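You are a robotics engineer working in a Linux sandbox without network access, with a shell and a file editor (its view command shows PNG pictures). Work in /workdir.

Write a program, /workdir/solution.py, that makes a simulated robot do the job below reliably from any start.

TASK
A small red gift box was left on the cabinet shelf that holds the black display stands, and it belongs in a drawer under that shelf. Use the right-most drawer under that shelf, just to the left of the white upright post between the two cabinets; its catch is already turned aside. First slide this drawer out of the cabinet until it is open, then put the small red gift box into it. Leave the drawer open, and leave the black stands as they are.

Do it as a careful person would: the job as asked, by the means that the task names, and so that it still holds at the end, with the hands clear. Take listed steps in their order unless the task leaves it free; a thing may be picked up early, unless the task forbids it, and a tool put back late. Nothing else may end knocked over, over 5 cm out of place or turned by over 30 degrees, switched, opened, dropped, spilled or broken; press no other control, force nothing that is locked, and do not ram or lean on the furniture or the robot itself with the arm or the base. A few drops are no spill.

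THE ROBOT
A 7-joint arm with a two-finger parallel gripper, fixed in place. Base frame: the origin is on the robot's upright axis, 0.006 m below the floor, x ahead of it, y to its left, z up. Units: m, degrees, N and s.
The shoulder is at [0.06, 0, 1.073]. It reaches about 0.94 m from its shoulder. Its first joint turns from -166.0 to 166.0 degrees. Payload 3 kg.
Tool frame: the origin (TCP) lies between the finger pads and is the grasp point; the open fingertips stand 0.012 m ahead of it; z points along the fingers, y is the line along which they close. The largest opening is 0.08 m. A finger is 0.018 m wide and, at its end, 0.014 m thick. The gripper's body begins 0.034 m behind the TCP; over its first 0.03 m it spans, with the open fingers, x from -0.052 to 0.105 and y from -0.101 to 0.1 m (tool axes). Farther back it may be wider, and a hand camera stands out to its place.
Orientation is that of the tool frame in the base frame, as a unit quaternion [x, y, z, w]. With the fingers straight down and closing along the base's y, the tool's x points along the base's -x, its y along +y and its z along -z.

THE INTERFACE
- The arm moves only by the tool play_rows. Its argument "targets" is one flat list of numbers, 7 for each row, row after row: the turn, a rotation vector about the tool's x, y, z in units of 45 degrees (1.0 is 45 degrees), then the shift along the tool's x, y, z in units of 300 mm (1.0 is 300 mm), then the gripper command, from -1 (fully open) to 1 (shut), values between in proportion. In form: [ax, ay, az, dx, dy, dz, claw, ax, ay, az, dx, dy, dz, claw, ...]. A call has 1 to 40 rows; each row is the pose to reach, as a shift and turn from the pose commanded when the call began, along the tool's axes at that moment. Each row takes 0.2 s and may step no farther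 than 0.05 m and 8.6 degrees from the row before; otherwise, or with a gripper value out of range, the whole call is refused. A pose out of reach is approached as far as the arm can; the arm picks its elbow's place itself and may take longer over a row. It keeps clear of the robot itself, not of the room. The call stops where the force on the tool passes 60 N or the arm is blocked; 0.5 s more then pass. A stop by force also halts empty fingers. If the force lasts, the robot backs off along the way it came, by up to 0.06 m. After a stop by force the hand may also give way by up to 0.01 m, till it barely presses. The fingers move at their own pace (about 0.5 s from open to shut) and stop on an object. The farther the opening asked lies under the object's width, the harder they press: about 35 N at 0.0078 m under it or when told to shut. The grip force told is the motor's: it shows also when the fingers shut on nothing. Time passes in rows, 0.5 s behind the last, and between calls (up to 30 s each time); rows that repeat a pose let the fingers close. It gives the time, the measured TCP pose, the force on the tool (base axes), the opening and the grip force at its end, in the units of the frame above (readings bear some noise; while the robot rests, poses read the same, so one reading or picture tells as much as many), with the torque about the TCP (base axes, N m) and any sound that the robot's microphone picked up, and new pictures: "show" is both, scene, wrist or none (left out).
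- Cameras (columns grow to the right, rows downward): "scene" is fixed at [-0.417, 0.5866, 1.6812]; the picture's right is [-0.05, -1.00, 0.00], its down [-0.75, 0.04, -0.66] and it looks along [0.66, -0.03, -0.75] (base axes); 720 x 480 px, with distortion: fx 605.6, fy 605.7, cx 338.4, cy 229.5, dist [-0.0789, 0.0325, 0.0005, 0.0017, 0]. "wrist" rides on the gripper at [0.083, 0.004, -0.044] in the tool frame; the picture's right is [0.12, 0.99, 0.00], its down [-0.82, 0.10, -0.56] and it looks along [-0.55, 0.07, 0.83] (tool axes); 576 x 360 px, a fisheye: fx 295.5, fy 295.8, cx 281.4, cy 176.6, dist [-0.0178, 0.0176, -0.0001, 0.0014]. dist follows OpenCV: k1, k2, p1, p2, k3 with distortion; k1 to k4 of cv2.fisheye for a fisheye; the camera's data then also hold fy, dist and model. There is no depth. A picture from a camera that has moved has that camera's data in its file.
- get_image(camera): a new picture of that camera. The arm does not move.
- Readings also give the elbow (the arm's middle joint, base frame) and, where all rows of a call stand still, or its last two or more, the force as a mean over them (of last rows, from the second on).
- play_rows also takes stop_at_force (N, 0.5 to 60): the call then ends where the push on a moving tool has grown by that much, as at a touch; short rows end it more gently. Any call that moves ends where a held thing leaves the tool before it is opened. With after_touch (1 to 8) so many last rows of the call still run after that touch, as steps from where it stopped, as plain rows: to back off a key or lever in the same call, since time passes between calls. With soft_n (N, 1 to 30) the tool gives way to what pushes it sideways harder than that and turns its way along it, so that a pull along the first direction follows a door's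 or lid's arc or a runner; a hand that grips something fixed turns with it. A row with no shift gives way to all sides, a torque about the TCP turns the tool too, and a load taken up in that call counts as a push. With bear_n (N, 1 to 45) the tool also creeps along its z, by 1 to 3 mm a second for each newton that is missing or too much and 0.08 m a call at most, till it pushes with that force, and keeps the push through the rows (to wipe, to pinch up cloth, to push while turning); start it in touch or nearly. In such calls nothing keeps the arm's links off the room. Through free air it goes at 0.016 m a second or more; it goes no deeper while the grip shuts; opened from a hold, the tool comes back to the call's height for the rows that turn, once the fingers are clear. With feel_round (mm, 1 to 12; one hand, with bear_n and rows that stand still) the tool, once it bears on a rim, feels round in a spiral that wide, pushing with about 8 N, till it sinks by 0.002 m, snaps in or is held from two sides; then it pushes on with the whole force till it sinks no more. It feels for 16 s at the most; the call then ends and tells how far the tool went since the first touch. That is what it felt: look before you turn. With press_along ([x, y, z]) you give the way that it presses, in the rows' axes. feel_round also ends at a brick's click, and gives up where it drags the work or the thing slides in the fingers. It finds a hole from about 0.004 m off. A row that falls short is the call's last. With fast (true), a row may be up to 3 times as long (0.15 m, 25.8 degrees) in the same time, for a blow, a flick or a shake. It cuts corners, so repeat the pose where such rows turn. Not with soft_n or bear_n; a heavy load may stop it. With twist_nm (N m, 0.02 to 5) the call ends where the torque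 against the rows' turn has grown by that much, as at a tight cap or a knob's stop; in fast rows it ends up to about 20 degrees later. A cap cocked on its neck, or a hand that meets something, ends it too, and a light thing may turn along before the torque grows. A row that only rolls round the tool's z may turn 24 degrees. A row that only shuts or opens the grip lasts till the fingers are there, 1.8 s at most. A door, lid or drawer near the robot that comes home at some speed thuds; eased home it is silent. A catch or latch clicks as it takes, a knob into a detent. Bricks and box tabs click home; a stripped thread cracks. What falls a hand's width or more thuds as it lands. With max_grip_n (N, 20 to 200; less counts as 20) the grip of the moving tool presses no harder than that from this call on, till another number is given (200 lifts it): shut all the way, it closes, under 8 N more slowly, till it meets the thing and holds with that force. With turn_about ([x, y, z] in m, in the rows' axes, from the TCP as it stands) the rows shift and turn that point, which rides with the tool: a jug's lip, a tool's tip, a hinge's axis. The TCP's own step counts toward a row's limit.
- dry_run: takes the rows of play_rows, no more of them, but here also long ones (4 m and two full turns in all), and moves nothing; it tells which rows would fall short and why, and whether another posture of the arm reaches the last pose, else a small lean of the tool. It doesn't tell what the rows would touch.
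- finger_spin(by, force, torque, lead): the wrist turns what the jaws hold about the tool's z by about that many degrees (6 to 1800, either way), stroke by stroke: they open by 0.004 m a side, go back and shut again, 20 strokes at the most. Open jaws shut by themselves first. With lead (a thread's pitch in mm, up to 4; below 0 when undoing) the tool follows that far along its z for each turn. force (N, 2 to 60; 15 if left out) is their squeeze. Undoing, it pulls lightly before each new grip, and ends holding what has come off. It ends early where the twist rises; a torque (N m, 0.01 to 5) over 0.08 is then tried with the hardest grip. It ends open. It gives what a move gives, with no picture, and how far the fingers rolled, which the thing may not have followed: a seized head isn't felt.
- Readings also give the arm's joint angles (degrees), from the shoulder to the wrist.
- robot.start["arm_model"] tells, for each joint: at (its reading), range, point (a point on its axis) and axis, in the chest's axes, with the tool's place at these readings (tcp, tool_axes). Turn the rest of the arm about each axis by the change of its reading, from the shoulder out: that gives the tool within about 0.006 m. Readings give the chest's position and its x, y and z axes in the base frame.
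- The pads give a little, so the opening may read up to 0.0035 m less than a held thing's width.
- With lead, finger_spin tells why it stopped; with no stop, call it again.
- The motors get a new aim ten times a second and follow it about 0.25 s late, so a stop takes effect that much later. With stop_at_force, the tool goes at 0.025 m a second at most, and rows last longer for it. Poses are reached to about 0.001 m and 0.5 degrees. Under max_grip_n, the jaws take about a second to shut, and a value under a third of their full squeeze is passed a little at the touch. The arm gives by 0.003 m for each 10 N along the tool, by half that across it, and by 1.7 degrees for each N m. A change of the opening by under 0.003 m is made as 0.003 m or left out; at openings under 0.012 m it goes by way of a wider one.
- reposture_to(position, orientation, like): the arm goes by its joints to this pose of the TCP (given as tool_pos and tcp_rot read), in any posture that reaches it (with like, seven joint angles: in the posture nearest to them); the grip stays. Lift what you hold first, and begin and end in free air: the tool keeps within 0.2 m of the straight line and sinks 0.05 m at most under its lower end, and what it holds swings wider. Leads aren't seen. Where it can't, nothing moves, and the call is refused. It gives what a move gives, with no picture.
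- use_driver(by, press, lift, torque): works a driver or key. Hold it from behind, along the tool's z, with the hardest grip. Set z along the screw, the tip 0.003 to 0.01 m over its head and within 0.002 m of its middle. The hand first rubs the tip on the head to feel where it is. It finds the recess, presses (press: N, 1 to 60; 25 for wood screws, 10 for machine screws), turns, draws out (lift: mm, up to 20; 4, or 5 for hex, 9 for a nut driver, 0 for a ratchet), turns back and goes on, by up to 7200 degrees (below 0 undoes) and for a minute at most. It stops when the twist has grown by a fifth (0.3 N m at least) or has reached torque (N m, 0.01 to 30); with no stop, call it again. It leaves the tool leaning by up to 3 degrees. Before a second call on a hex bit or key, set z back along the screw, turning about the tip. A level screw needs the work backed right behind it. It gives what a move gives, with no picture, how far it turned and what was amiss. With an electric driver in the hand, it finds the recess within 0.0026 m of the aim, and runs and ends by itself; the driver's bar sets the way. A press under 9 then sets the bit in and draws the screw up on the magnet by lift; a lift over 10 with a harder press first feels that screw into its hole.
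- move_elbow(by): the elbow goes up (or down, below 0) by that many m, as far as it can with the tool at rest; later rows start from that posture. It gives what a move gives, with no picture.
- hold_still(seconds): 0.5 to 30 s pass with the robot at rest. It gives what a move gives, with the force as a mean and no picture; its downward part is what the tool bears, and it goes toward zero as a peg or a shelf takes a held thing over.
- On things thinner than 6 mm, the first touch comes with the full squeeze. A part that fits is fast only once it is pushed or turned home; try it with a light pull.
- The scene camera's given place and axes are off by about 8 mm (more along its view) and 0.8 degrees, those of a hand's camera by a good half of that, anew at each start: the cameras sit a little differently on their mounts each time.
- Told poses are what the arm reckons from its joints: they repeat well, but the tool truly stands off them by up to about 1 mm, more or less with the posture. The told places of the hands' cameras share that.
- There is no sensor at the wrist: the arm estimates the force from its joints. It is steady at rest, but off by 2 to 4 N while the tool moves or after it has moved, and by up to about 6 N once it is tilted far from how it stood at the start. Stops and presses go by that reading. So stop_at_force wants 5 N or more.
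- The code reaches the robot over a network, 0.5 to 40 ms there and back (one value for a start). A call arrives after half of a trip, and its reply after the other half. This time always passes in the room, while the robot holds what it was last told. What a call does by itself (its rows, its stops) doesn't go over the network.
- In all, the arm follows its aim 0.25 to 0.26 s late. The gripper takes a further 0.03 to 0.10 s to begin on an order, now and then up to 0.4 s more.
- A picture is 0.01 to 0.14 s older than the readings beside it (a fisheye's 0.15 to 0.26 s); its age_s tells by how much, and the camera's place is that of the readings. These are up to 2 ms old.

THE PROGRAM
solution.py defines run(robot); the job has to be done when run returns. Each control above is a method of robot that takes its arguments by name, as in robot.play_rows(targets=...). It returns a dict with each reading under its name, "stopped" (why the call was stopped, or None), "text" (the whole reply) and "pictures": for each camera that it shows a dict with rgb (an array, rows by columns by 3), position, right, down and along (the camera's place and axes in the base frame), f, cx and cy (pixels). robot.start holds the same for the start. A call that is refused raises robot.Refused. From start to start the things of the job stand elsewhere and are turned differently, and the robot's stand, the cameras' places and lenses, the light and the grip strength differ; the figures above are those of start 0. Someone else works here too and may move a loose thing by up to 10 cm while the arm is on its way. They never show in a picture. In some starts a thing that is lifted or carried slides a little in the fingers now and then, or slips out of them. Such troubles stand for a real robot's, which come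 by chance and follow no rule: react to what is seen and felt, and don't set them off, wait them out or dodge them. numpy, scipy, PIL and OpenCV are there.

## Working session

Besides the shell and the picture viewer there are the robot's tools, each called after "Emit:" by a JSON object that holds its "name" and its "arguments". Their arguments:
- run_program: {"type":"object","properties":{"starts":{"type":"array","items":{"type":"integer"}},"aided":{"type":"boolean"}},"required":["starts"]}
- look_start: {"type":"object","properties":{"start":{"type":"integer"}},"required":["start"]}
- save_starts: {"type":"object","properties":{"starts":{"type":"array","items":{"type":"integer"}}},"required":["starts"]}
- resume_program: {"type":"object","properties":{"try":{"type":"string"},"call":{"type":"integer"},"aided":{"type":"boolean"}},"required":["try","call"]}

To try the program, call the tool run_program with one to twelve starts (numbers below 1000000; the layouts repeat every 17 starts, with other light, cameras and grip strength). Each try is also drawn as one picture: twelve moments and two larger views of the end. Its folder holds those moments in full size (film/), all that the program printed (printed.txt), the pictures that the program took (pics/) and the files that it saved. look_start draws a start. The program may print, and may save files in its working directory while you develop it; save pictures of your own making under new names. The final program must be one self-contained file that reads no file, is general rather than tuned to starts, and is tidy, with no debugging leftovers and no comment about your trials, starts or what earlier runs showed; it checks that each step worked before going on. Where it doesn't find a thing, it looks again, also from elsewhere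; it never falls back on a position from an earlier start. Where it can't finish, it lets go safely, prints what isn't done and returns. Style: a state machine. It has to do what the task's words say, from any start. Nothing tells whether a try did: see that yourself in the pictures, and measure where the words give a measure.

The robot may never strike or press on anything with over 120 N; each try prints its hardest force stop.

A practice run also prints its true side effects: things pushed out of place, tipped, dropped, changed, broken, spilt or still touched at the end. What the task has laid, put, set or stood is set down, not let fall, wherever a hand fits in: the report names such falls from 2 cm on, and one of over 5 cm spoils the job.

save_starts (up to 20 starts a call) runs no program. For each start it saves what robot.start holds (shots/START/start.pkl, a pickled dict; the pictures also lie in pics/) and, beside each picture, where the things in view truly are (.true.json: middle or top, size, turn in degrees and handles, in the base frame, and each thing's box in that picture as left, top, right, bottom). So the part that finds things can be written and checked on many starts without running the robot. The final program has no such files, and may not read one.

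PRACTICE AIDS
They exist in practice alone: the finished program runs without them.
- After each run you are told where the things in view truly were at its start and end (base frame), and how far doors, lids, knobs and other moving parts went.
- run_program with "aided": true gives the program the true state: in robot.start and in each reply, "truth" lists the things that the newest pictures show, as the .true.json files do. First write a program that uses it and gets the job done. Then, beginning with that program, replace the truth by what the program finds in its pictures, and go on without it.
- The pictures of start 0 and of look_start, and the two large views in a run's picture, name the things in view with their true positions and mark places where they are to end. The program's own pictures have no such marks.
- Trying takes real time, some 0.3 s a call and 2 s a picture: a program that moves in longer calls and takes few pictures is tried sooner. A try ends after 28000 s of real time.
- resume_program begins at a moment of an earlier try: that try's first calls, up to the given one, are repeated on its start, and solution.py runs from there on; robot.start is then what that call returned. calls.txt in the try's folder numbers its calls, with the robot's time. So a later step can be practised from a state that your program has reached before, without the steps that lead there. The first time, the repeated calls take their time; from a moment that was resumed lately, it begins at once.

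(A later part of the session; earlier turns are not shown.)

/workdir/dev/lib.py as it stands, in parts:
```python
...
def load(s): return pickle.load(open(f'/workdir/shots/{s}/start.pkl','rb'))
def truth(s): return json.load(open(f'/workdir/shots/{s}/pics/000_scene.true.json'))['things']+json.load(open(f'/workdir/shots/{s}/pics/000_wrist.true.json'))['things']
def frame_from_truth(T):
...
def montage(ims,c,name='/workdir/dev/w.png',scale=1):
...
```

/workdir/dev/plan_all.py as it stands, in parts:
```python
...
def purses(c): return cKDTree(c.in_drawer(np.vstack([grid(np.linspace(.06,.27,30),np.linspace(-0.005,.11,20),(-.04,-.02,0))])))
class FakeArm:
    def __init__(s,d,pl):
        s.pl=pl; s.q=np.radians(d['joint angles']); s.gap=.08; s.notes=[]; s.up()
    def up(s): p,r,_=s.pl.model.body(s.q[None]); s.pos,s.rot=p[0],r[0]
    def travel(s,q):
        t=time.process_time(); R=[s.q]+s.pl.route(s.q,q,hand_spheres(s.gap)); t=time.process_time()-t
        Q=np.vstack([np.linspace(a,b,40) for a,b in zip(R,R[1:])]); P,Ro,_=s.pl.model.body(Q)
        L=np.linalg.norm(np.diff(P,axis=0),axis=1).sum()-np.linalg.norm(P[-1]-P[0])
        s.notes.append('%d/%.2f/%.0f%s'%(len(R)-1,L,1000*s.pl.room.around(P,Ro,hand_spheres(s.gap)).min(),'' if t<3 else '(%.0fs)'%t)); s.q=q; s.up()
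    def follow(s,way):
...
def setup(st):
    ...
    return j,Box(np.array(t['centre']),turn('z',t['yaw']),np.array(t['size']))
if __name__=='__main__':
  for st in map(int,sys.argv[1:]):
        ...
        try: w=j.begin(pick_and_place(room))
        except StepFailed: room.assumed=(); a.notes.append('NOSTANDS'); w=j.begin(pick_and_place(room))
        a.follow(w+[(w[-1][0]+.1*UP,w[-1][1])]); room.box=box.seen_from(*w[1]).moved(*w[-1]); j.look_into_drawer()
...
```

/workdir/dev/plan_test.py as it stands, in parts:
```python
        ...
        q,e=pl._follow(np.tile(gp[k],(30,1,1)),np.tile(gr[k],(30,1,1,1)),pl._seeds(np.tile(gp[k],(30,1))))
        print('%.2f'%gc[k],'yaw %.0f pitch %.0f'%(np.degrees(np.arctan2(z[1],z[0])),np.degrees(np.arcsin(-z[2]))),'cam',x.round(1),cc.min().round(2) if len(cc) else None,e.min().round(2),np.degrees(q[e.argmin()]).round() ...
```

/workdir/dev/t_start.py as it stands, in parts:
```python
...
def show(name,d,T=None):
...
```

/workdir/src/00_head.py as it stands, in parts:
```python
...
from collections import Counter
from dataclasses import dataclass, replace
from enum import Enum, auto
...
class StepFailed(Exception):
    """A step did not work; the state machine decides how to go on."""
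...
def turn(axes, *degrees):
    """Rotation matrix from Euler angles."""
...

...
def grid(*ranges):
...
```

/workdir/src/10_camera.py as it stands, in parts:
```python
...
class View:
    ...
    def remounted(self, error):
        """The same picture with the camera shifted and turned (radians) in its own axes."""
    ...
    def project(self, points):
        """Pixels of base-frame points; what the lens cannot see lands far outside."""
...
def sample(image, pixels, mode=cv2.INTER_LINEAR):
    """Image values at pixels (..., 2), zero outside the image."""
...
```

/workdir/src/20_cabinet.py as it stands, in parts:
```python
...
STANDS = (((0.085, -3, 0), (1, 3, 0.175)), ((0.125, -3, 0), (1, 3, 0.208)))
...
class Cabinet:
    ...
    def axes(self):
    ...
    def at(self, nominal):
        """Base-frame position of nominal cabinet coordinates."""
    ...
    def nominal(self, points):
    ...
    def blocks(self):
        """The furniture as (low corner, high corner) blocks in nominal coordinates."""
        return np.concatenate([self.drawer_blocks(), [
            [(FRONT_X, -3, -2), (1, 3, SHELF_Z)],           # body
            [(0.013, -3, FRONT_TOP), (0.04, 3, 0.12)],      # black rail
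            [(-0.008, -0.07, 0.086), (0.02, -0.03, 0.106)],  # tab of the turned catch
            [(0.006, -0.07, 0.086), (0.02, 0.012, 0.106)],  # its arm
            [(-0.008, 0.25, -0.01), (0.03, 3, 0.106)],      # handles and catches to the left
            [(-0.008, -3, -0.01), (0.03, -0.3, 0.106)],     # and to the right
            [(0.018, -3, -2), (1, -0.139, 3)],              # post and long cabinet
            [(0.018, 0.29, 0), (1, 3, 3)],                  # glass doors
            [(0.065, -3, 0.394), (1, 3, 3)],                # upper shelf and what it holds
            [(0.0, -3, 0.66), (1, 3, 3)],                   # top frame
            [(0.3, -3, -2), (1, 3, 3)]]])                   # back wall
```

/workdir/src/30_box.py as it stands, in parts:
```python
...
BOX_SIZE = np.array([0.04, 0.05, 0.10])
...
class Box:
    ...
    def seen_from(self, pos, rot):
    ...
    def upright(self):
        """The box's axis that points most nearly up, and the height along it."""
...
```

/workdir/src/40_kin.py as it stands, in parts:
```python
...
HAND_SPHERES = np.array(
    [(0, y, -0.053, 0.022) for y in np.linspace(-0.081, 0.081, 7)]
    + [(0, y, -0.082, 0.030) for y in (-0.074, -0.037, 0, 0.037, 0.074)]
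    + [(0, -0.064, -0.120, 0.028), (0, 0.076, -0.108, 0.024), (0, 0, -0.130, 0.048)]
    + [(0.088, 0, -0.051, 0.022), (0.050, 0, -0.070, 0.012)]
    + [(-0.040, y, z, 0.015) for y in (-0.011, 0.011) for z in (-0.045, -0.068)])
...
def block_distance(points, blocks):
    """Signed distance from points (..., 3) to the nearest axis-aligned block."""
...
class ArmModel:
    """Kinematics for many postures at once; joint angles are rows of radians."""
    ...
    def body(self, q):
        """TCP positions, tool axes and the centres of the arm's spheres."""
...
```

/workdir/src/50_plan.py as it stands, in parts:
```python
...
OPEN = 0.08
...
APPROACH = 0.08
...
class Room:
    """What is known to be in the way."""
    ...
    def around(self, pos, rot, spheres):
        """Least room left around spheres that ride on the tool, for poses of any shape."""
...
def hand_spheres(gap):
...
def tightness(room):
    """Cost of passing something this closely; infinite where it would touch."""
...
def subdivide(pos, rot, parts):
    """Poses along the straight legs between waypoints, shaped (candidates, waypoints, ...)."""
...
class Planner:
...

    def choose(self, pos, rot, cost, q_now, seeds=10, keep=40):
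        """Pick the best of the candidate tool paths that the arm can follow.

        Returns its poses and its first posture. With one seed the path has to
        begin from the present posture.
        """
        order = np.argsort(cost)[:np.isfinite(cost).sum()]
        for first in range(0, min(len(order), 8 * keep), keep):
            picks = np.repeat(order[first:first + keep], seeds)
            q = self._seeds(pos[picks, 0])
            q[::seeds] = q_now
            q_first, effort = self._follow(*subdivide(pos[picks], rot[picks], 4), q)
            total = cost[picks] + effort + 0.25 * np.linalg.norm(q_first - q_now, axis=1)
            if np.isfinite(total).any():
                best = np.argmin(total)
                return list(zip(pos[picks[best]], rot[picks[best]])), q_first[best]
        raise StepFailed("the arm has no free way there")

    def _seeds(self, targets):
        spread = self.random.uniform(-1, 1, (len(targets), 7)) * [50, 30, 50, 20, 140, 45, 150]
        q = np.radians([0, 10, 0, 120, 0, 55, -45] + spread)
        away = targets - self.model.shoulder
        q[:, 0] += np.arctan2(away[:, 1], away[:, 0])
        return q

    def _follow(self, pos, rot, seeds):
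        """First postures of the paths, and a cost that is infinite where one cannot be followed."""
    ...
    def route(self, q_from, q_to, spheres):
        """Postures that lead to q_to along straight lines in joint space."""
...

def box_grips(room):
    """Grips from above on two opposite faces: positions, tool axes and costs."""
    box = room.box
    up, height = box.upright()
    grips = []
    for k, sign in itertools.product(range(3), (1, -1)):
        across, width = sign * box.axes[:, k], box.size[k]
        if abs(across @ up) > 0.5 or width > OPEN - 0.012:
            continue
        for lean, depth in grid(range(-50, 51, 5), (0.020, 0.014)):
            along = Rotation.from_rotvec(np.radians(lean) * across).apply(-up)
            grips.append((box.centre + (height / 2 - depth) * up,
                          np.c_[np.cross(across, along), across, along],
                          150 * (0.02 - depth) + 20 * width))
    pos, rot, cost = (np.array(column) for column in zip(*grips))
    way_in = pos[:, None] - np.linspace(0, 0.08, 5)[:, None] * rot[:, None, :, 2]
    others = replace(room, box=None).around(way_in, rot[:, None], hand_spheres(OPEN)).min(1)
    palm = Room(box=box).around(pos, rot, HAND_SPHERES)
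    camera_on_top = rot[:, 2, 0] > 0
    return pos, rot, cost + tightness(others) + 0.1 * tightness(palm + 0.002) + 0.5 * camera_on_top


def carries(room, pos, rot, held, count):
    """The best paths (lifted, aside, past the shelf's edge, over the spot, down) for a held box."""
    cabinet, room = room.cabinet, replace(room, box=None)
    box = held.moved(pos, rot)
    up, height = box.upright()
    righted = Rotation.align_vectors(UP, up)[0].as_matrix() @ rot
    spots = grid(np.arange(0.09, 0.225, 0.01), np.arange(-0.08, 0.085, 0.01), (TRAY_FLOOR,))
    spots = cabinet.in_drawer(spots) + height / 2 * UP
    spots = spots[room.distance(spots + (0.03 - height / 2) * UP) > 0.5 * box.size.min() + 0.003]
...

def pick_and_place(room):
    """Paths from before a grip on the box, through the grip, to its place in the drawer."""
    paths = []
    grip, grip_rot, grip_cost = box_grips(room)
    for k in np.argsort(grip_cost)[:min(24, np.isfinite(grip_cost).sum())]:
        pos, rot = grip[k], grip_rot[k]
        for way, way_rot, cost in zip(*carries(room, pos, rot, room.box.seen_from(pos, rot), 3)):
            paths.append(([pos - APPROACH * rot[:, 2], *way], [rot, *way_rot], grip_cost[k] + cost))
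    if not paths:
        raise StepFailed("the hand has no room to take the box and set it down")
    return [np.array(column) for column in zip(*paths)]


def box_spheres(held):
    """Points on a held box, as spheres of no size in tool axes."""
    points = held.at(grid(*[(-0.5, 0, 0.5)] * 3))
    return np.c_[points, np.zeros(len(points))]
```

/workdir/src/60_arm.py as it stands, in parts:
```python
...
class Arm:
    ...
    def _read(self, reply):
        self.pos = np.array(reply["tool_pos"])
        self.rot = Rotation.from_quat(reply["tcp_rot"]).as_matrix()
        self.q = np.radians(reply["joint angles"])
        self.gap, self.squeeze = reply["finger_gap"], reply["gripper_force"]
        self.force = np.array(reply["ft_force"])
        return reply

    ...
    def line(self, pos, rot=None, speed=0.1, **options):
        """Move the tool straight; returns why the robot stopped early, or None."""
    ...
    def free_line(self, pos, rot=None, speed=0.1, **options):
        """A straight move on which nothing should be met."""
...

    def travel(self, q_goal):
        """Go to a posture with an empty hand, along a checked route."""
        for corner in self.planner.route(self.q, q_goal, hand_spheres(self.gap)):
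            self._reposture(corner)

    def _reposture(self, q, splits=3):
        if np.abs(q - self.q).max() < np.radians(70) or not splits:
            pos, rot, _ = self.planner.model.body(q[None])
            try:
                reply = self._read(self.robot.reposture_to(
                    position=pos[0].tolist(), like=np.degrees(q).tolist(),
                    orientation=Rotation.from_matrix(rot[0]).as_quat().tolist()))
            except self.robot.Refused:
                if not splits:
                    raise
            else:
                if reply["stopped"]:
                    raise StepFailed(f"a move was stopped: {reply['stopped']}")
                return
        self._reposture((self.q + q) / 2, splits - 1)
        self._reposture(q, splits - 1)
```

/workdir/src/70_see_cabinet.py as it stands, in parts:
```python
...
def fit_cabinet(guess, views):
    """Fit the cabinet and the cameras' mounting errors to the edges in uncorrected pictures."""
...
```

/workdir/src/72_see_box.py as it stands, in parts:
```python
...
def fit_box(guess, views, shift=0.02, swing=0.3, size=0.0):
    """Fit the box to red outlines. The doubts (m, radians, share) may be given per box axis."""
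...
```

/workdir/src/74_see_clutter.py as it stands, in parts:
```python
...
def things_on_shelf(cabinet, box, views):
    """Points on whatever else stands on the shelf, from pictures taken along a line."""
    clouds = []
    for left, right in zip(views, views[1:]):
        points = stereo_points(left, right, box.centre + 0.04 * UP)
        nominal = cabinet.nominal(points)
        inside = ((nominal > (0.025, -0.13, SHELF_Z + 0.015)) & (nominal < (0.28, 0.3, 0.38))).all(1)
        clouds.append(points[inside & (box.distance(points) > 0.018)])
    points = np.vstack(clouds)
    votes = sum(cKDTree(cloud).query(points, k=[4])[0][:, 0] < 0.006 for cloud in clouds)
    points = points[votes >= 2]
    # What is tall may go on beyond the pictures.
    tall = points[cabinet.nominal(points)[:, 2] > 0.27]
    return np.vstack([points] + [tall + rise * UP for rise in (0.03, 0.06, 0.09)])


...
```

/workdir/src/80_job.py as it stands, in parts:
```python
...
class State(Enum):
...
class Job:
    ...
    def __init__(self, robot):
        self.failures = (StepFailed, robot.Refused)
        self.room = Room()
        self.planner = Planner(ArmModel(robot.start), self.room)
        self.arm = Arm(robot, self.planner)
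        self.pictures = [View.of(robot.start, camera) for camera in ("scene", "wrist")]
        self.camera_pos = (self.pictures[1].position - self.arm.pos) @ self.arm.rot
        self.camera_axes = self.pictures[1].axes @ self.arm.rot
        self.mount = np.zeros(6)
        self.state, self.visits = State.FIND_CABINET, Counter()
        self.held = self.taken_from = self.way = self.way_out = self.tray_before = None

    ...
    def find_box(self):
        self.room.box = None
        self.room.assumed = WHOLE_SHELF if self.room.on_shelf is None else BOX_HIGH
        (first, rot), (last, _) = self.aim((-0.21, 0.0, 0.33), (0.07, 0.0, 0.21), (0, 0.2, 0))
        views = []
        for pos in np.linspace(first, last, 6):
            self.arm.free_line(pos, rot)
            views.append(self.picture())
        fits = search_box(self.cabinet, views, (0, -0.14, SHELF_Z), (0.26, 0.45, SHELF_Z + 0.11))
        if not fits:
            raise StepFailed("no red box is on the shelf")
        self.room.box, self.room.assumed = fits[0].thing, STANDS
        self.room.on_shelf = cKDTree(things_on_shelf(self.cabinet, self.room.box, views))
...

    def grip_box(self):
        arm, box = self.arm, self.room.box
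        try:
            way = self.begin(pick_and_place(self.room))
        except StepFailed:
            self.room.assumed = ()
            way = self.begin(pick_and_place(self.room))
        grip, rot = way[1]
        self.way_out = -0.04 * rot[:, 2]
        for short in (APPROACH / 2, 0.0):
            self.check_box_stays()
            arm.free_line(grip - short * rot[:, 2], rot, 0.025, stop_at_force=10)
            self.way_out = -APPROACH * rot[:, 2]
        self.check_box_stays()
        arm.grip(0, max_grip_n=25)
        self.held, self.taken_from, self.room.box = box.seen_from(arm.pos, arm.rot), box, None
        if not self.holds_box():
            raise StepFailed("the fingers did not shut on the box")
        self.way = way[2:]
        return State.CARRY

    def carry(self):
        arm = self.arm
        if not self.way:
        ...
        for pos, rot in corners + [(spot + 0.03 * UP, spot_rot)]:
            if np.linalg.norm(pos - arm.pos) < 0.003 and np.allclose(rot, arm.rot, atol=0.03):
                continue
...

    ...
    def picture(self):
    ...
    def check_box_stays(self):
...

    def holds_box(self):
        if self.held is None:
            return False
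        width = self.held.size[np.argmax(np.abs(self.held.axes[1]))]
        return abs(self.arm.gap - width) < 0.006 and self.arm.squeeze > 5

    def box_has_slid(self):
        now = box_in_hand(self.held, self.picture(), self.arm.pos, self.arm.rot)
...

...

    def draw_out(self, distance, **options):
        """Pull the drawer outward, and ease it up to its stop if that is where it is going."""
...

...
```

View /workdir/dev/w.png

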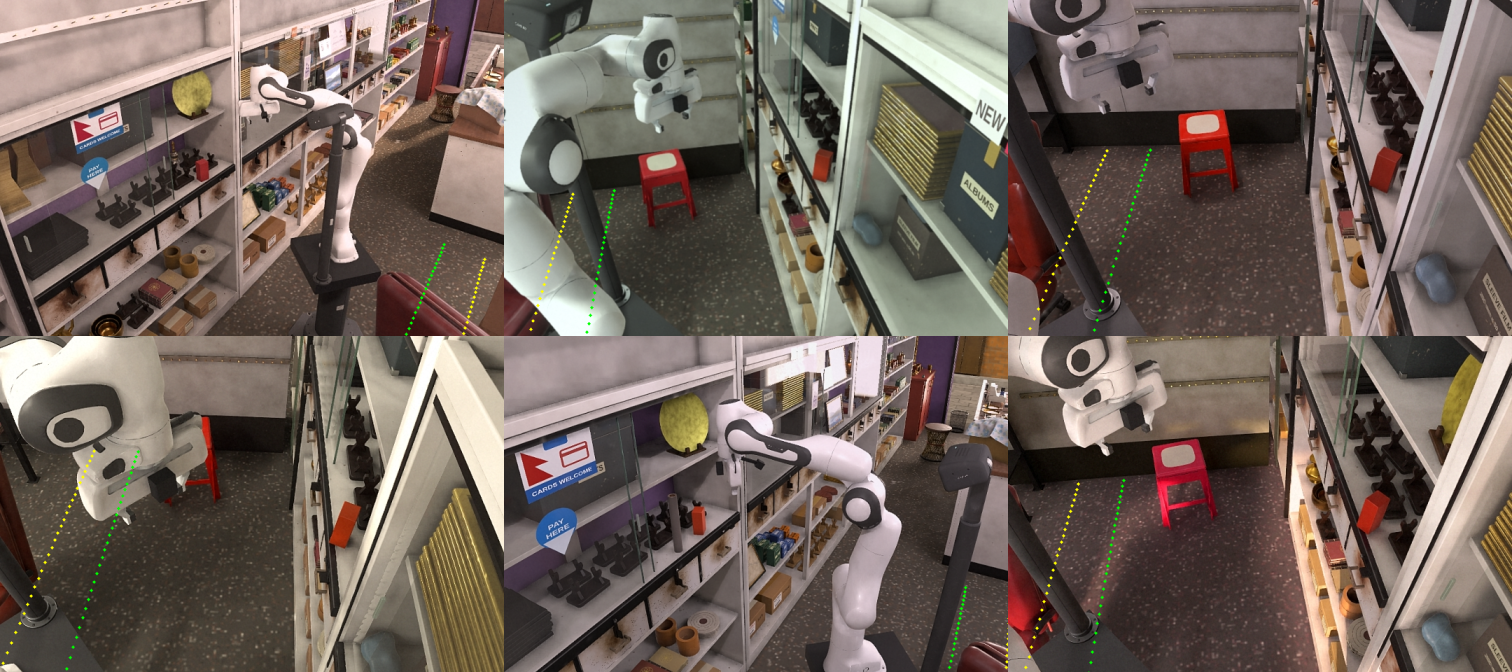

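```bash
cd /workdir && python3 - <<'EOF'
def sub(f,a,b,n=1):
    s=open(f).read(); assert s.count(a)>=1,(f,a); open(f,'w').write(s.replace(a,b))
sub('src/20_cabinet.py','''            [(0.3, -3, -2), (1, 3, 3)]]])                   # back wall''','''            [(0.3, -3, -2), (1, 3, 3)],                     # back wall
            [(-3, -3, -2), (-1.1, 3, 0.25)]]])              # seats across the aisle''')
f='src/60_arm.py'
s=open(f).read()
a=s.index('    def travel')
s=s[:a]+'''    def travel(self, q_goal):
        """Go to a posture with an empty hand; where the arm strays from its route, plan anew."""
        goal, goal_rot, _ = self.planner.model.body(q_goal[None])
        for _ in range(5):
            for corner in self.planner.route(self.q, q_goal, hand_spheres(self.gap)):
                if not self._reposture(corner):
                    break
            if self.is_at(goal[0], goal_rot[0], 0.012):
                return
        raise StepFailed("the arm does not follow its route")

    def is_at(self, pos, rot, tolerance):
        return np.linalg.norm(pos - self.pos) < tolerance and np.allclose(rot, self.rot, atol=0.04)

    def _reposture(self, q, splits=3):
        """Move straight in joint space, by halves if need be; tells whether the links arrived."""
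        model = self.planner.model
        if np.abs(q - self.q).max() < np.radians(70):
            pos, rot, links = model.body(q[None])
            with suppress(self.robot.Refused):
                reply = self._read(self.robot.reposture_to(
                    position=pos[0].tolist(), like=np.degrees(q).tolist(),
                    orientation=Rotation.from_matrix(rot[0]).as_quat().tolist()))
                if reply["stopped"]:
                    raise StepFailed(f"a move was stopped: {reply['stopped']}")
                return np.linalg.norm(model.body(self.q[None])[2] - links, axis=-1).max() < 0.04
        return (splits > 0 and self._reposture((self.q + q) / 2, splits - 1)
                and self._reposture(q, splits - 1))


'''
open(f,'w').write(s)
sub('src/00_head.py','from dataclasses','from contextlib import suppress\nfrom dataclasses')
sub('src/80_job.py','''np.linalg.norm(pos - arm.pos) < 0.003 and np.allclose(rot, arm.rot, atol=0.03):''','''arm.is_at(pos, rot, 0.003):''')
EOF
cd dev; export OMP_NUM_THREADS=1 OPENBLAS_NUM_THREADS=1
cat > t_dev.py <<'EOF'
from lib import *
E=[]
for d in glob.glob('/workdir/runs/0[01]*/log.pkl'):
    L=pickle.load(open(d,'rb')); m=ArmModel(L[0][2])
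    for n,k,r in L:
        if n=='reposture_to' and 'like' in k:
            p,ro,l=m.body(np.radians([k['like'],r['joint angles']]))
            E.append((np.linalg.norm(np.subtract(k['position'],r['tool_pos'])),np.abs(Rotation.from_quat(k['orientation']).as_matrix()-Rotation.from_quat(r['tcp_rot']).as_matrix()).max(),np.linalg.norm(l[0]-l[1],axis=1).max()))
print(len(E)); print(np.percentile(E,[50,90,99,100],axis=0))
EOF
python3 t_dev.py
cat > t_clear.py <<'EOF'
from plan_all import *
NAMES='front wallF wallR wallL floor handle body rail tab arm hl hr post glass upper top back aisle st1 st2'.split()
def worst(room,p,r,sph):
    c=room.cabinet; C=p[:,None]+sph[:,:3]@r.transpose(0,2,1)
    D=np.array([block_distance(c.nominal(C),[b])*c.scale-sph[:,3] for b in [*c.blocks(),*STANDS]]+[room.in_tray.query(C)[0]-sph[:,3]])
    b,k,s=np.unravel_index(D.argmin(),D.shape); return '%.0f %s@%d s%d'%(1000*D.min(),(NAMES+['purse'])[b],k,s)
def plan(j,box):
    room=j.room; c=j.cabinet; room.box,room.assumed=box,STANDS; t=time.process_time(); note=''
    try: w,q=j.planner.choose(*pick_and_place(room),j.arm.q)
    except StepFailed: room.assumed=(); note='NOSTANDS'; w,q=j.planner.choose(*pick_and_place(room),j.arm.q)
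    p,r=(a[0] for a in subdivide(np.array([[x[0] for x in w]]),np.array([[x[1] for x in w]]),10)); held=box.seen_from(*w[1]); z=c.axes.T@w[1][1][:,2]
    return 'yaw %.0f pitch %.0f'%(np.degrees(np.arctan2(z[1],z[0])),np.degrees(np.arcsin(-z[2]))),'| in',worst(room,p[:11],r[:11],hand_spheres(.08)),'| carry',worst(room,p[11:],r[11:],hand_spheres(.07)),'| load',worst(room,p[20:-2],r[20:-2],box_spheres(held)),c.nominal(w[-1][0])[:2],note,'%.0fs'%(time.process_time()-t)
if __name__=='__main__':
  for st in map(int,sys.argv[1:]):
    j,box=setup(st); c=j.cabinet; c.opening=.25; j.room.in_tray=purses(c)
    print(st,c.nominal(box.centre)[:2],*plan(j,box),flush=True)
EOF
(python3 t_clear.py $(seq 0 2 16) > pa0.txt 2>&1 &) ; python3 t_clear.py $(seq 1 2 16) > pa1.txt 2>&1; sleep 12; sort -n pa0.txt pa1.txt
```

```text
0 [0.081 0.139] yaw -2 pitch 40 | in 11 st1@10 s21 | carry 11 tab@46 s21 | load -15 st1@8 s24 [-0.06 -0.05]  2s
1 [0.047 0.194] yaw 55 pitch 55 | in 20 st1@10 s21 | carry 13 wallR@49 s0 | load 8 st1@1 s24 [-0.1  -0.07]  2s
2 [0.021 0.159] yaw 10 pitch 70 | in 35 glass@10 s6 | carry 14 wallR@49 s0 | load 23 wallR@36 s0 [-0.09 -0.06]  3s
3 [0.048 0.047] yaw -22 pitch 70 | in 13 st1@10 s24 | carry 14 front@49 s0 | load 8 st1@0 s0 [-0.09 -0.06]  2s
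4 [0.059 0.168] yaw 4 pitch 65 | in 13 glass@10 s11 | carry 11 wallR@49 s0 | load 4 st1@9 s18 [-0.08 -0.06]  2s
5 [0.038 0.089] yaw -42 pitch 55 | in 17 st1@10 s21 | carry 20 wallR@49 s6 | load 16 st1@5 s6 [-0.08 -0.06]  3s
6 [0.072 0.072] yaw 24 pitch 60 | in 15 st1@10 s21 | carry 14 purse@49 s15 | load -17 st1@3 s6 [-0.08 -0.06]  2s
7 [0.05  0.108] yaw -20 pitch 65 | in 18 st1@10 s24 | carry 17 purse@49 s15 | load 8 st1@1 s24 [-0.08 -0.06]  2s
8 [0.054 0.188] yaw 56 pitch 50 | in 11 upper@0 s12 | carry 5 wallR@49 s16 | load -1 st1@4 s6 [-0.08 -0.06]  2s
9 [0.043 0.158] yaw -34 pitch 70 | in 4 glass@0 s13 | carry 15 arm@48 s6 | load 9 st1@8 s18 [-0.09 -0.06]  2s
10 [0.047 0.077] yaw 35 pitch 65 | in 14 st1@10 s21 | carry 13 front@49 s0 | load 6 st1@1 s0 [-0.09 -0.06]  2s
11 [0.048 0.05 ] yaw -33 pitch 70 | in 14 st1@10 s24 | carry 18 wallR@49 s0 | load 7 st1@0 s0 [-0.09 -0.06]  3s
12 [0.063 0.159] yaw 1 pitch 65 | in 14 st1@10 s21 | carry 13 purse@49 s15 | load -3 st1@1 s24 [-0.08 -0.06]  2s
13 [0.059 0.042] yaw -37 pitch 45 | in 13 st1@10 s21 | carry 12 front@49 s11 | load -6 st1@0 s18 [-0.07 -0.06]  2s
14 [0.07  0.162] yaw 11 pitch 65 | in 11 st1@10 s21 | carry 11 upper@10 s14 | load -13 st1@1 s24 [-0.07 -0.05]  2s
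15 [0.062 0.072] yaw -15 pitch 65 | in 17 st1@10 s24 | carry 18 wallR@49 s21 | load -3 st1@3 s24 [-0.08 -0.06]  2s
16 [0.046 0.183] yaw 13 pitch 65 | in 7 glass@10 s6 | carry 7 glass@0 s6 | load 13 st1@3 s18 [-0.09 -0.06]  2sTraceback (most recent call last):
  File "/workdir/dev/t_dev.py", line 4, in <module>
    L=pickle.load(open(d,'rb')); m=ArmModel(L[0][2])
                                            ~~~~^^^
IndexError: tuple index out of range
```

```bash
cd /workdir/dev; export OMP_NUM_THREADS=1 OPENBLAS_NUM_THREADS=1; sed -i "s#runs/0\[01\]\*/log.pkl')#runs/009*/log.pkl')+glob.glob('/workdir/runs/01*/log.pkl')#" t_dev.py; python3 t_dev.py; cat > t_parts.py <<'EOF'
from lib import *
from collections import defaultdict
D=defaultdict(list); O=defaultdict(list)
for s in range(77):
    h,M,sc,N=frame_from_truth(truth(s))
    for n,t in N.items():
        p=(np.array(t['centre'])-h)@M/sc
        if 'now' in t: D[n].append((round(t['now']/t['shut_open'][1],2),round(p[1],2)))
        elif 0.1<p[2]<0.35 and -0.14<p[1]<0.5 and p[0]>0: O[n].append(np.r_[p,np.array(t['size'])/sc])
for n,v in D.items(): print(n,dict(Counter((float(a),float(b)) for a,b in v)))
for n,v in O.items(): print(n,len(v),np.min(v,0)[:2],np.max(v,0)[:2],np.mean(v,0)[3:])
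EOF
python3 t_parts.py
```

```text
359
[[0.    0.003 0.002]
 [0.001 0.005 0.007]
 [0.001 0.006 0.018]
 [0.002 0.008 0.158]]
short cabinet fourth drawer {(0.0, -0.0): 77}
long cabinet first glass door {(-0.0, -0.62): 9}
long cabinet second glass door {(1.0, -0.64): 4, (0.9, -0.72): 3}
long cabinet first drawer catch {(-0.0, -0.34): 16}
short cabinet fourth drawer catch {(1.0, -0.04): 38}
short cabinet second glass door {(0.89, 0.6): 4, (0.94, 0.62): 1, (0.92, 0.61): 1}
short cabinet third drawer catch {(-0.0, 0.3): 12, (-0.0, 0.29): 6}
short cabinet second drawer catch {(-0.0, 0.59): 5}
short cabinet first glass door {(0.0, 0.73): 4, (0.0, 0.72): 1}
short cabinet third drawer {(0.0, 0.3): 1}
long cabinet second drawer catch {(-0.0, -0.62): 1}
gift box 77 [0.021 0.042] [0.081 0.194] [0.04 0.05 0.1 ]
display stand 30 [ 0.119 -0.05 ] [0.264 0.437] [0.145 0.07  0.084]
copper tumbler 2 [ 0.126 -0.077] [ 0.126 -0.077] [0.066 0.067 0.085]
hand bell 4 [ 0.107 -0.064] [ 0.107 -0.063] [0.08  0.076 0.155]
paper tube 4 [0.064 0.215] [0.064 0.215] [0.032 0.032 0.224]
polish bottle 1 [ 0.074 -0.006] [ 0.074 -0.006] [0.037 0.037 0.114]
```

```bash
cd /workdir/dev; export OMP_NUM_THREADS=1 OPENBLAS_NUM_THREADS=1; cat > t_glass.py <<'EOF'
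from plan_all import *
rows=[]
for s in range(77):
    h,M,sc,N=frame_from_truth(truth(s)); t=N.get('short cabinet second glass door')
    if t: print(s,(np.array(t['centre'])-h)@M/sc,np.array(t['size'])/sc,t['now']/t['shut_open'][1],[(np.array(x)-h)@M/sc for x in t.get('handles',[])])
    j,_=setup(s); f=fit_cabinet(j.cabinet,j.pictures); c=f.thing; v=j.pictures[0].remounted(f.mounts['scene'])
    ys=np.arange(0.55,0.1,-0.001); zs=np.arange(0.6,0.12,-0.004)
    P=c.at(np.array([[(0.043,y,z) for y in ys] for z in zs])); px=v.project(P)
    im=sample(v.rgb,px).copy(); im=cv2.resize(im,(300,60),interpolation=cv2.INTER_AREA)
    for y in(.36,.29,.2): cv2.line(im,(int((0.55-y)/0.0015),54),(int((0.55-y)/0.0015),60),(255,0,0))
    cv2.putText(im,str(s),(2,12),0,.4,(255,255,0)); rows.append((s%17,s,im))
montage([r[2] for r in sorted(rows,key=lambda r:r[:2])],5)
EOF
python3 t_glass.py
```

```text
Traceback (most recent call last):
  File "/workdir/dev/t_glass.py", line 5, in <module>
    if t: print(s,(np.array(t['centre'])-h)@M/sc,np.array(t['size'])/sc,t['now']/t['shut_open'][1],[(np.array(x)-h)@M/sc for x in t.get('handles',[])])
                                                          ~^^^^^^^^
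KeyError: 'size'
```

View /workdir/dev/w.png

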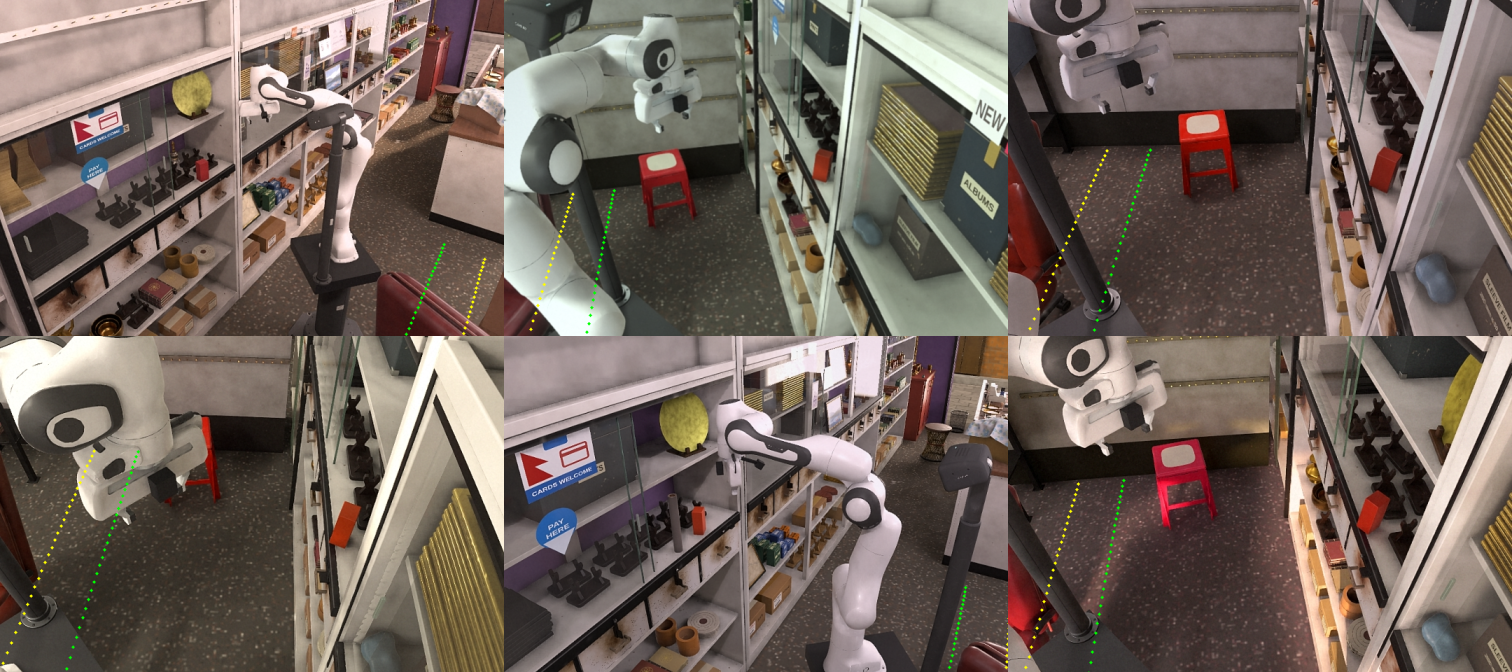

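```bash
cd /workdir/dev; export OMP_NUM_THREADS=1 OPENBLAS_NUM_THREADS=1; sed -i "s#np.array(t\['size'\])/sc,##" t_glass.py; python3 t_glass.py
```

```text
4 [0.05  0.602 0.406] 0.8935622317596565 [array([0.042, 0.35 , 0.33 ])]
9 [0.053 0.624 0.405] 0.9361746361746361 [array([0.044, 0.372, 0.33 ])]
21 [0.05  0.602 0.406] 0.8935622317596565 [array([0.042, 0.35 , 0.33 ])]
50 [0.053 0.614 0.405] 0.9210752688172043 [array([0.043, 0.361, 0.329])]
55 [0.05  0.602 0.406] 0.8935622317596565 [array([0.042, 0.35 , 0.33 ])]
72 [0.051 0.601 0.406] 0.8935622317596565 [array([0.043, 0.35 , 0.33 ])]
```

View /workdir/dev/w.png

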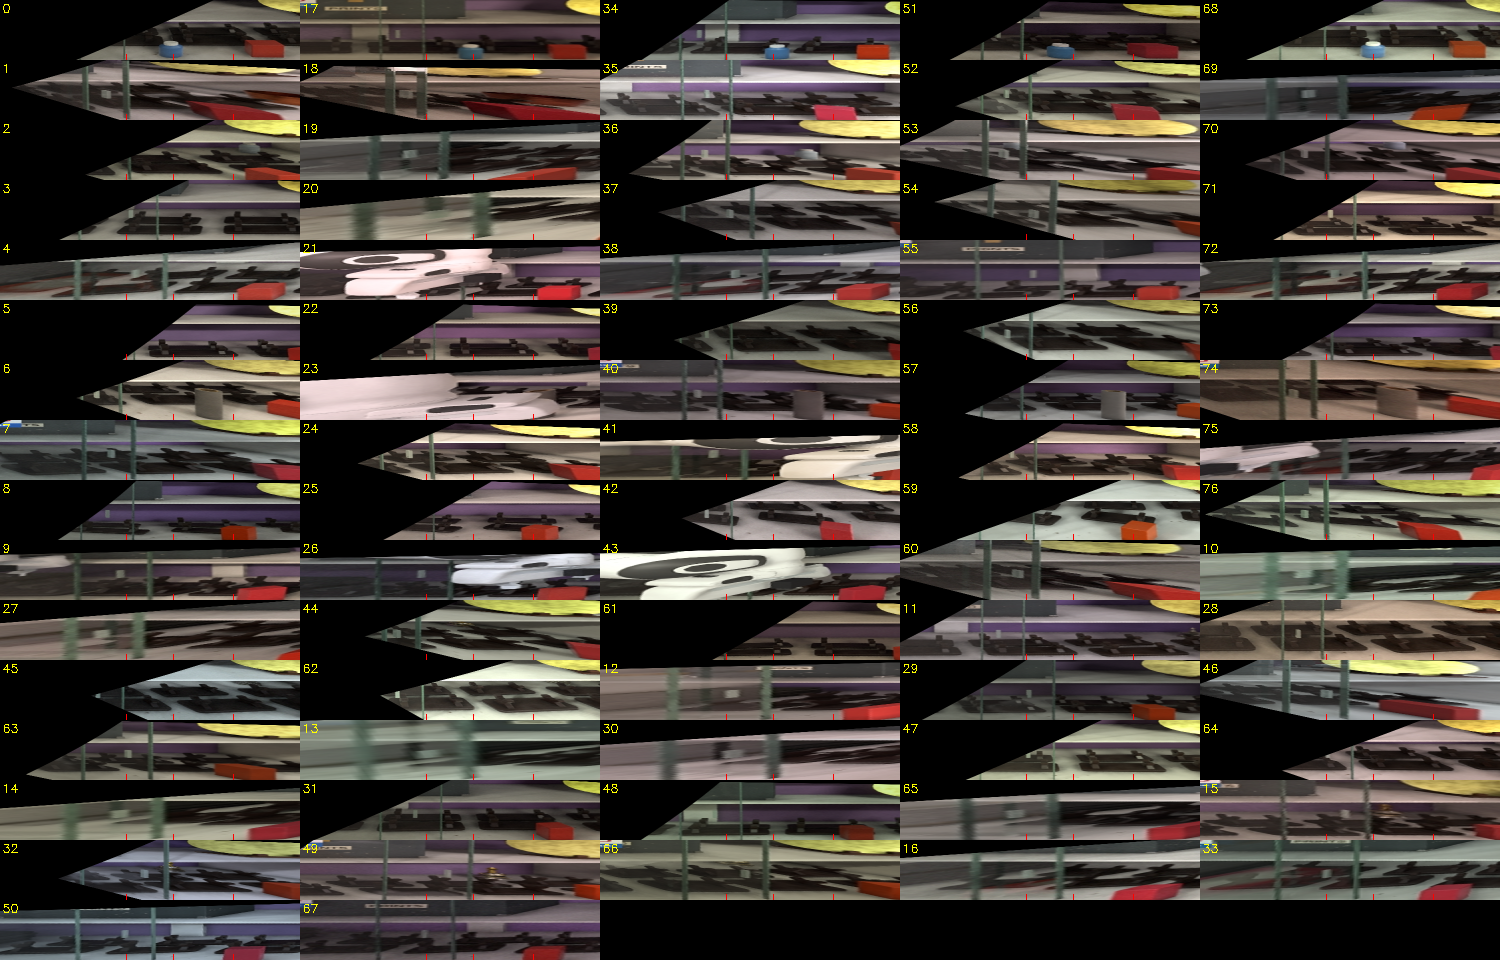

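```bash
cd /workdir; sed -i 's/\[(0.018, 0.29, 0), (1, 3, 3)\],                  # glass/[(0.03, 0.286, 0), (1, 3, 3)],                  # glass/' src/20_cabinet.py; grep -n glass src/20_cabinet.py; cd dev; export OMP_NUM_THREADS=1 OPENBLAS_NUM_THREADS=1; cat > t_moved.py <<'EOF'
from t_clear import *
mode,seed,n=sys.argv[1],int(sys.argv[2]),int(sys.argv[3]); rg=np.random.default_rng(seed); ok=0
for i in range(n):
    st=rg.integers(17); j,box=setup(st); c=j.cabinet; c.opening=.25; j.room.in_tray=purses(c); s=c.scale
    if mode=='up':
        x,y,yaw=rg.uniform(.03,.075),rg.uniform(-.06,.26),rg.uniform(0,180); box=Box(c.at((x,y,.165)),turn('z',c.yaw+yaw),BOX_SIZE*s)
    else:
        size=np.array([.04,.1,.05] if rg.random()<.5 else [.05,.1,.04]); x,y,yaw=rg.uniform(.03,.06),rg.uniform(-.03,.22),rg.uniform(-35,35); box=Box(c.at((x,y,.115+size[2]/2)),turn('z',c.yaw+yaw),size*s)
    try: r=plan(j,box); ok+=1; 
    except StepFailed as e: r=('FAIL',str(e)[:20])
    if r[0]=='FAIL' or 'NOSTANDS' in [x for x in r if isinstance(x,str)] or len(sys.argv)>4: print(st,'%.3f %.3f %.0f'%(x,y,yaw),*r,flush=True)
print(ok,'of',n)
EOF
(timeout 500 python3 t_moved.py lie 0 25 > pa0.txt 2>&1 &) ; timeout 560 python3 t_moved.py up 0 90; cat pa0.txt
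```

```text
58:            [(0.03, 0.286, 0), (1, 3, 3)],                  # glass doors
14 0.042 -0.047 3 FAIL the arm has no free 
10 0.067 0.232 109 FAIL the arm has no free 
2 0.047 0.259 177 FAIL the arm has no free 
6 0.052 0.225 168 FAIL the arm has no free 
7 0.050 0.238 7 FAIL the arm has no free 
9 0.048 0.231 8 FAIL the arm has no free 
13 0.046 -0.035 117 FAIL the arm has no free 
8 0.062 0.242 23 FAIL the arm has no free 
4 0.060 0.247 167 FAIL the arm has no free 
2 0.048 0.231 101 FAIL the arm has no free 
9 0.034 0.254 103 FAIL the arm has no free 
7 0.065 0.253 106 FAIL the arm has no free 
3 0.071 0.185 165 FAIL the arm has no free 
8 0.036 -0.036 13 FAIL the arm has no free 
7 0.059 0.232 12 FAIL the arm has no free 
6 0.067 0.254 152 FAIL the hand has no room
11 0.049 0.254 175 FAIL the arm has no free 
7 0.064 0.232 86 FAIL the arm has no free 
7 0.061 0.204 161 FAIL the arm has no free 
71 of 90
14 0.031 -0.026 22 FAIL the hand has no room
10 0.048 0.152 3 FAIL the hand has no room
9 0.030 0.184 -33 FAIL the arm has no free 
15 0.035 0.186 3 FAIL the arm has no free 
1 0.031 0.001 12 FAIL the arm has no free 
5 0.048 0.066 35 FAIL the arm has no free 
13 0.050 0.142 -8 FAIL the hand has no room
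16 0.052 0.101 -13 FAIL the hand has no room
7 0.058 0.059 5 FAIL the arm has no free 
8 0.048 0.054 -8 FAIL the hand has no room
5 0.049 -0.009 23 FAIL the arm has no free 
15 0.037 0.189 -31 FAIL the arm has no free 
11 0.044 0.169 -19 FAIL the arm has no free 
5 0.042 0.020 -29 FAIL the arm has no free 
10 0.050 0.020 31 FAIL the hand has no room
9 0.033 0.127 30 FAIL the arm has no free 
6 0.045 0.076 8 FAIL the arm has no free 
7 0.058 0.085 18 FAIL the arm has no free 
6 0.054 0.074 16 FAIL the arm has no free 
8 0.058 -0.001 16 FAIL the hand has no room
16 0.030 0.186 34 FAIL the hand has no room
15 0.034 0.213 27 FAIL the arm has no free 
6 0.037 0.170 30 FAIL the arm has no free 
13 0.046 0.081 30 FAIL the hand has no room
11 0.048 -0.023 15 FAIL the arm has no free 
0 of 25
```

```bash
cd /workdir && python3 - <<'EOF'
def sub(f,a,b,n=1):
    s=open(f).read(); assert s.count(a)>=1,(f,a); open(f,'w').write(s.replace(a,b))
def between(f,a,b,new):
    s=open(f).read(); i=s.index(a); k=s.index(b,i); open(f,'w').write(s[:i]+new+s[k:])
f='src/50_plan.py'
between(f,'    def choose(','    def _seeds','''    def choose(self, pos, rot, cost, q_now, seeds=10):
        """Pick the best of the candidate tool paths that the arm can follow.

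        Returns its poses and its first posture. With one seed the path has to
        begin from the present posture.
        """
        for k, posture in self.followable(pos, rot, cost, q_now, seeds):
            return list(zip(pos[k], rot[k])), posture
        raise StepFailed("the arm has no free way there")

    def followable(self, pos, rot, cost, q_now, seeds=10, batch=40):
        """The index and first posture of each path that the arm can follow, good ones first."""
        order = np.argsort(cost)[:np.isfinite(cost).sum()]
        for first in range(0, min(len(order), 10 * batch), batch):
            picks = np.repeat(order[first:first + batch], seeds)
            q = self._seeds(pos[picks, 0])
            q[::seeds] = q_now
            q_first, effort = self._follow(*subdivide(pos[picks], rot[picks], 4), q)
            total = cost[picks] + effort + 0.25 * np.linalg.norm(q_first - q_now, axis=1)
            while np.isfinite(total).any():
                best = np.argmin(total)
                yield picks[best], q_first[best]
                total[picks == picks[best]] = np.inf

''')
between(f,'def box_grips','def carries','''def box_grips(room, gap):
    """Paths (before the box, at it) to a grip from above on two opposite faces.

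    Where room is short, the jaws may come turned a little about the box's long axis.
    """
    box = room.box
    up, height = box.upright()
    grips = []
    for k, sign, skew in itertools.product(range(3), (1, -1), (0, -12, 12, -24, 24)):
        across, width = sign * box.axes[:, k], box.size[k]
        if abs(across @ up) > 0.5 or width + 0.0005 * abs(skew) > gap - 0.012:
            continue
        askew = Rotation.from_rotvec(np.radians(skew) * box.axes[:, box.size.argmax()]).as_matrix()
        for lean, depth in grid(range(-55, 56, 5), (0.020, 0.014)):
            along = Rotation.from_rotvec(np.radians(lean) * across).apply(-up)
            grips.append((box.centre + (height / 2 - depth) * askew @ up,
                          askew @ np.c_[np.cross(across, along), across, along],
                          150 * (0.02 - depth) + 20 * width + 0.15 * abs(skew)))
    pos, rot, cost = (np.array(column) for column in zip(*grips))
    way, way_rot = np.stack([pos - APPROACH * rot[:, :, 2], pos], 1), np.stack([rot, rot], 1)
    others = replace(room, box=None).around(*subdivide(way, way_rot, 5), hand_spheres(gap)).min(1)
    palm = Room(box=box).around(pos, rot, HAND_SPHERES)
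    camera_on_top = rot[:, 2, 0] > 0
    return way, way_rot, cost + tightness(others) + 0.1 * tightness(palm + 0.002) + 0.5 * camera_on_top


''')
between(f,'def pick_and_place','def box_spheres','''def pick_and_place(planner, q_now, gap):
    """Paths from before a grip on the box, through the grip, to its place in the drawer."""
    room, paths = planner.room, []
    grips = box_grips(room, gap)
    for k, _ in itertools.islice(planner.followable(*grips, q_now), 24):
        (before, pos), (rot, _), grip_cost = (part[k] for part in grips)
        for way, way_rot, cost in zip(*carries(room, pos, rot, room.box.seen_from(pos, rot), 3)):
            paths.append(([before, *way], [rot, *way_rot], grip_cost + cost))
    if not paths:
        raise StepFailed("the hand has no room to take the box and set it down")
    return [np.array(column) for column in zip(*paths)]


''')
sub('src/74_see_clutter.py','''    points = points[votes >= 2]
''','''    points = 0.003 * np.unique(np.round(points[votes >= 2] / 0.003), axis=0)
''')
f='src/80_job.py'
between(f,'    def grip_box','    def carry','''    def grip_box(self):
        arm = self.arm
        way, posture, gap = self.plan_grip()
        arm.travel(posture)
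        arm.grip(gap)
        grip, rot = way[1]
        for short in (APPROACH / 2, 0.0):
            self.check_box_stays()
            self.way_out = (short - APPROACH) * rot[:, 2]
            arm.free_line(grip - short * rot[:, 2], rot, 0.025, stop_at_force=10)
        self.check_box_stays()
        arm.grip(0, max_grip_n=25)
        box, self.room.box = self.room.box, None
        # Jaws that close askew turn the box about its long axis.
        fit = fit_box(box, [self.picture()], 0.002, np.where(box.size < box.size.max(), 0.01, 0.2))
        self.taken_from = fit.thing if fit.agreement > 0.7 else box
        self.held = self.taken_from.seen_from(arm.pos, arm.rot)
        if not self.holds_box():
            raise StepFailed("the fingers did not shut on the box")
        self.way = way[2:]
        return State.CARRY

''')
sub(f,'''    def draw_out(self''','''    def plan_grip(self):
        """Keep clear of all places where stands may be, or else of what the pictures show."""
        for self.room.assumed, gap in ((STANDS, OPEN), ((), OPEN), ((), 0.068)):
            with suppress(StepFailed):
                paths = pick_and_place(self.planner, self.arm.q, gap)
                return *self.planner.choose(*paths, self.arm.q), gap
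        raise StepFailed("the hand has no room to take the box and set it down")

    def draw_out(self''')
between(f,'    def holds_box','    def box_has_slid','''    def holds_box(self):
        return self.held is not None and self.arm.gap > 0.7 * BOX_SIZE[0] and self.arm.squeeze > 5

''')
sub(f,'self.room.box, self.room.assumed = fits[0].thing, STANDS','self.room.box = fits[0].thing')
EOF
cd dev; python3 - <<'EOF'
s=open('t_clear.py').read()
a=s.index("    try: w,q=j.planner"); b=s.index("    p,r=(a[0]")
s=s[:a]+"    w,q,gap=j.plan_grip(); note=('' if room.assumed else 'NOSTANDS')\n"+s[b:]
s=s.replace("'yaw %.0f pitch %.0f'%(","'gap %.3f skew %.0f yaw %.0f pitch %.0f'%(gap,np.degrees(np.arccos(min(1,np.abs(held.axes[1]).max()))),")
s=s.replace("def plan(j,box):\n","""def stands(c):
    P=[grid(np.arange(.1,.17,.005),np.arange(y-.072,y+.072,.005),(.13,)) for y in(0,.19)]+[grid((x,x+.008),(y-.04,y-.03,y+.03,y+.04),np.arange(.13,z,.004)) for y in(0,.19) for x,z in((.105,.165),(.15,.2))]
    return cKDTree(c.at(np.vstack(P)))
def plan(j,box):
    j.room.on_shelf=stands(j.cabinet)
""")
open('t_clear.py','w').write(s)
EOF
export OMP_NUM_THREADS=1 OPENBLAS_NUM_THREADS=1; (timeout 550 python3 t_moved.py lie 0 25 > pa0.txt 2>&1 &) ; timeout 560 python3 t_moved.py up 0 90; cut -c1-100 pa0.txt
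```

```text
7 0.050 0.238 7 FAIL the hand has no room
8 0.062 0.242 23 FAIL the hand has no room
7 0.065 0.253 106 FAIL the hand has no room
6 0.067 0.254 152 FAIL the hand has no room
86 of 90
14 0.031 -0.026 22 FAIL the hand has no room
10 0.048 0.152 3 FAIL the hand has no room
9 0.030 0.184 -33 FAIL the hand has no room
15 0.035 0.186 3 FAIL the hand has no room
5 0.048 0.066 35 FAIL the hand has no room
13 0.050 0.142 -8 FAIL the hand has no room
16 0.052 0.101 -13 FAIL the hand has no room
7 0.058 0.059 5 FAIL the hand has no room
8 0.048 0.054 -8 FAIL the hand has no room
5 0.049 -0.009 23 gap 0.080 skew 12 yaw 0 pitch 77 | in -13 st1@10 s25 | carry -10 st1@0 s25 | load 
15 0.037 0.189 -31 FAIL the hand has no room
11 0.044 0.169 -19 FAIL the hand has no room
5 0.042 0.020 -29 FAIL the hand has no room
10 0.050 0.020 31 FAIL the hand has no room
9 0.033 0.127 30 gap 0.080 skew 12 yaw 7 pitch 77 | in -0 st1@10 s25 | carry 3 purse@49 s25 | load 8
6 0.045 0.076 8 gap 0.080 skew 12 yaw 8 pitch 78 | in -15 st1@10 s25 | carry -10 st1@0 s25 | load 8 
7 0.058 0.085 18 FAIL the hand has no room
6 0.054 0.074 16 FAIL the hand has no room
8 0.058 -0.001 16 FAIL the hand has no room
16 0.030 0.186 34 FAIL the hand has no room
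15 0.034 0.213 27 gap 0.080 skew 12 yaw 27 pitch 78 | in -1 st1@10 s26 | carry 1 tab@48 s11 | load 6
13 0.046 0.081 30 FAIL the hand has no room
11 0.048 -0.023 15 FAIL the hand has no room
6 of 25
```

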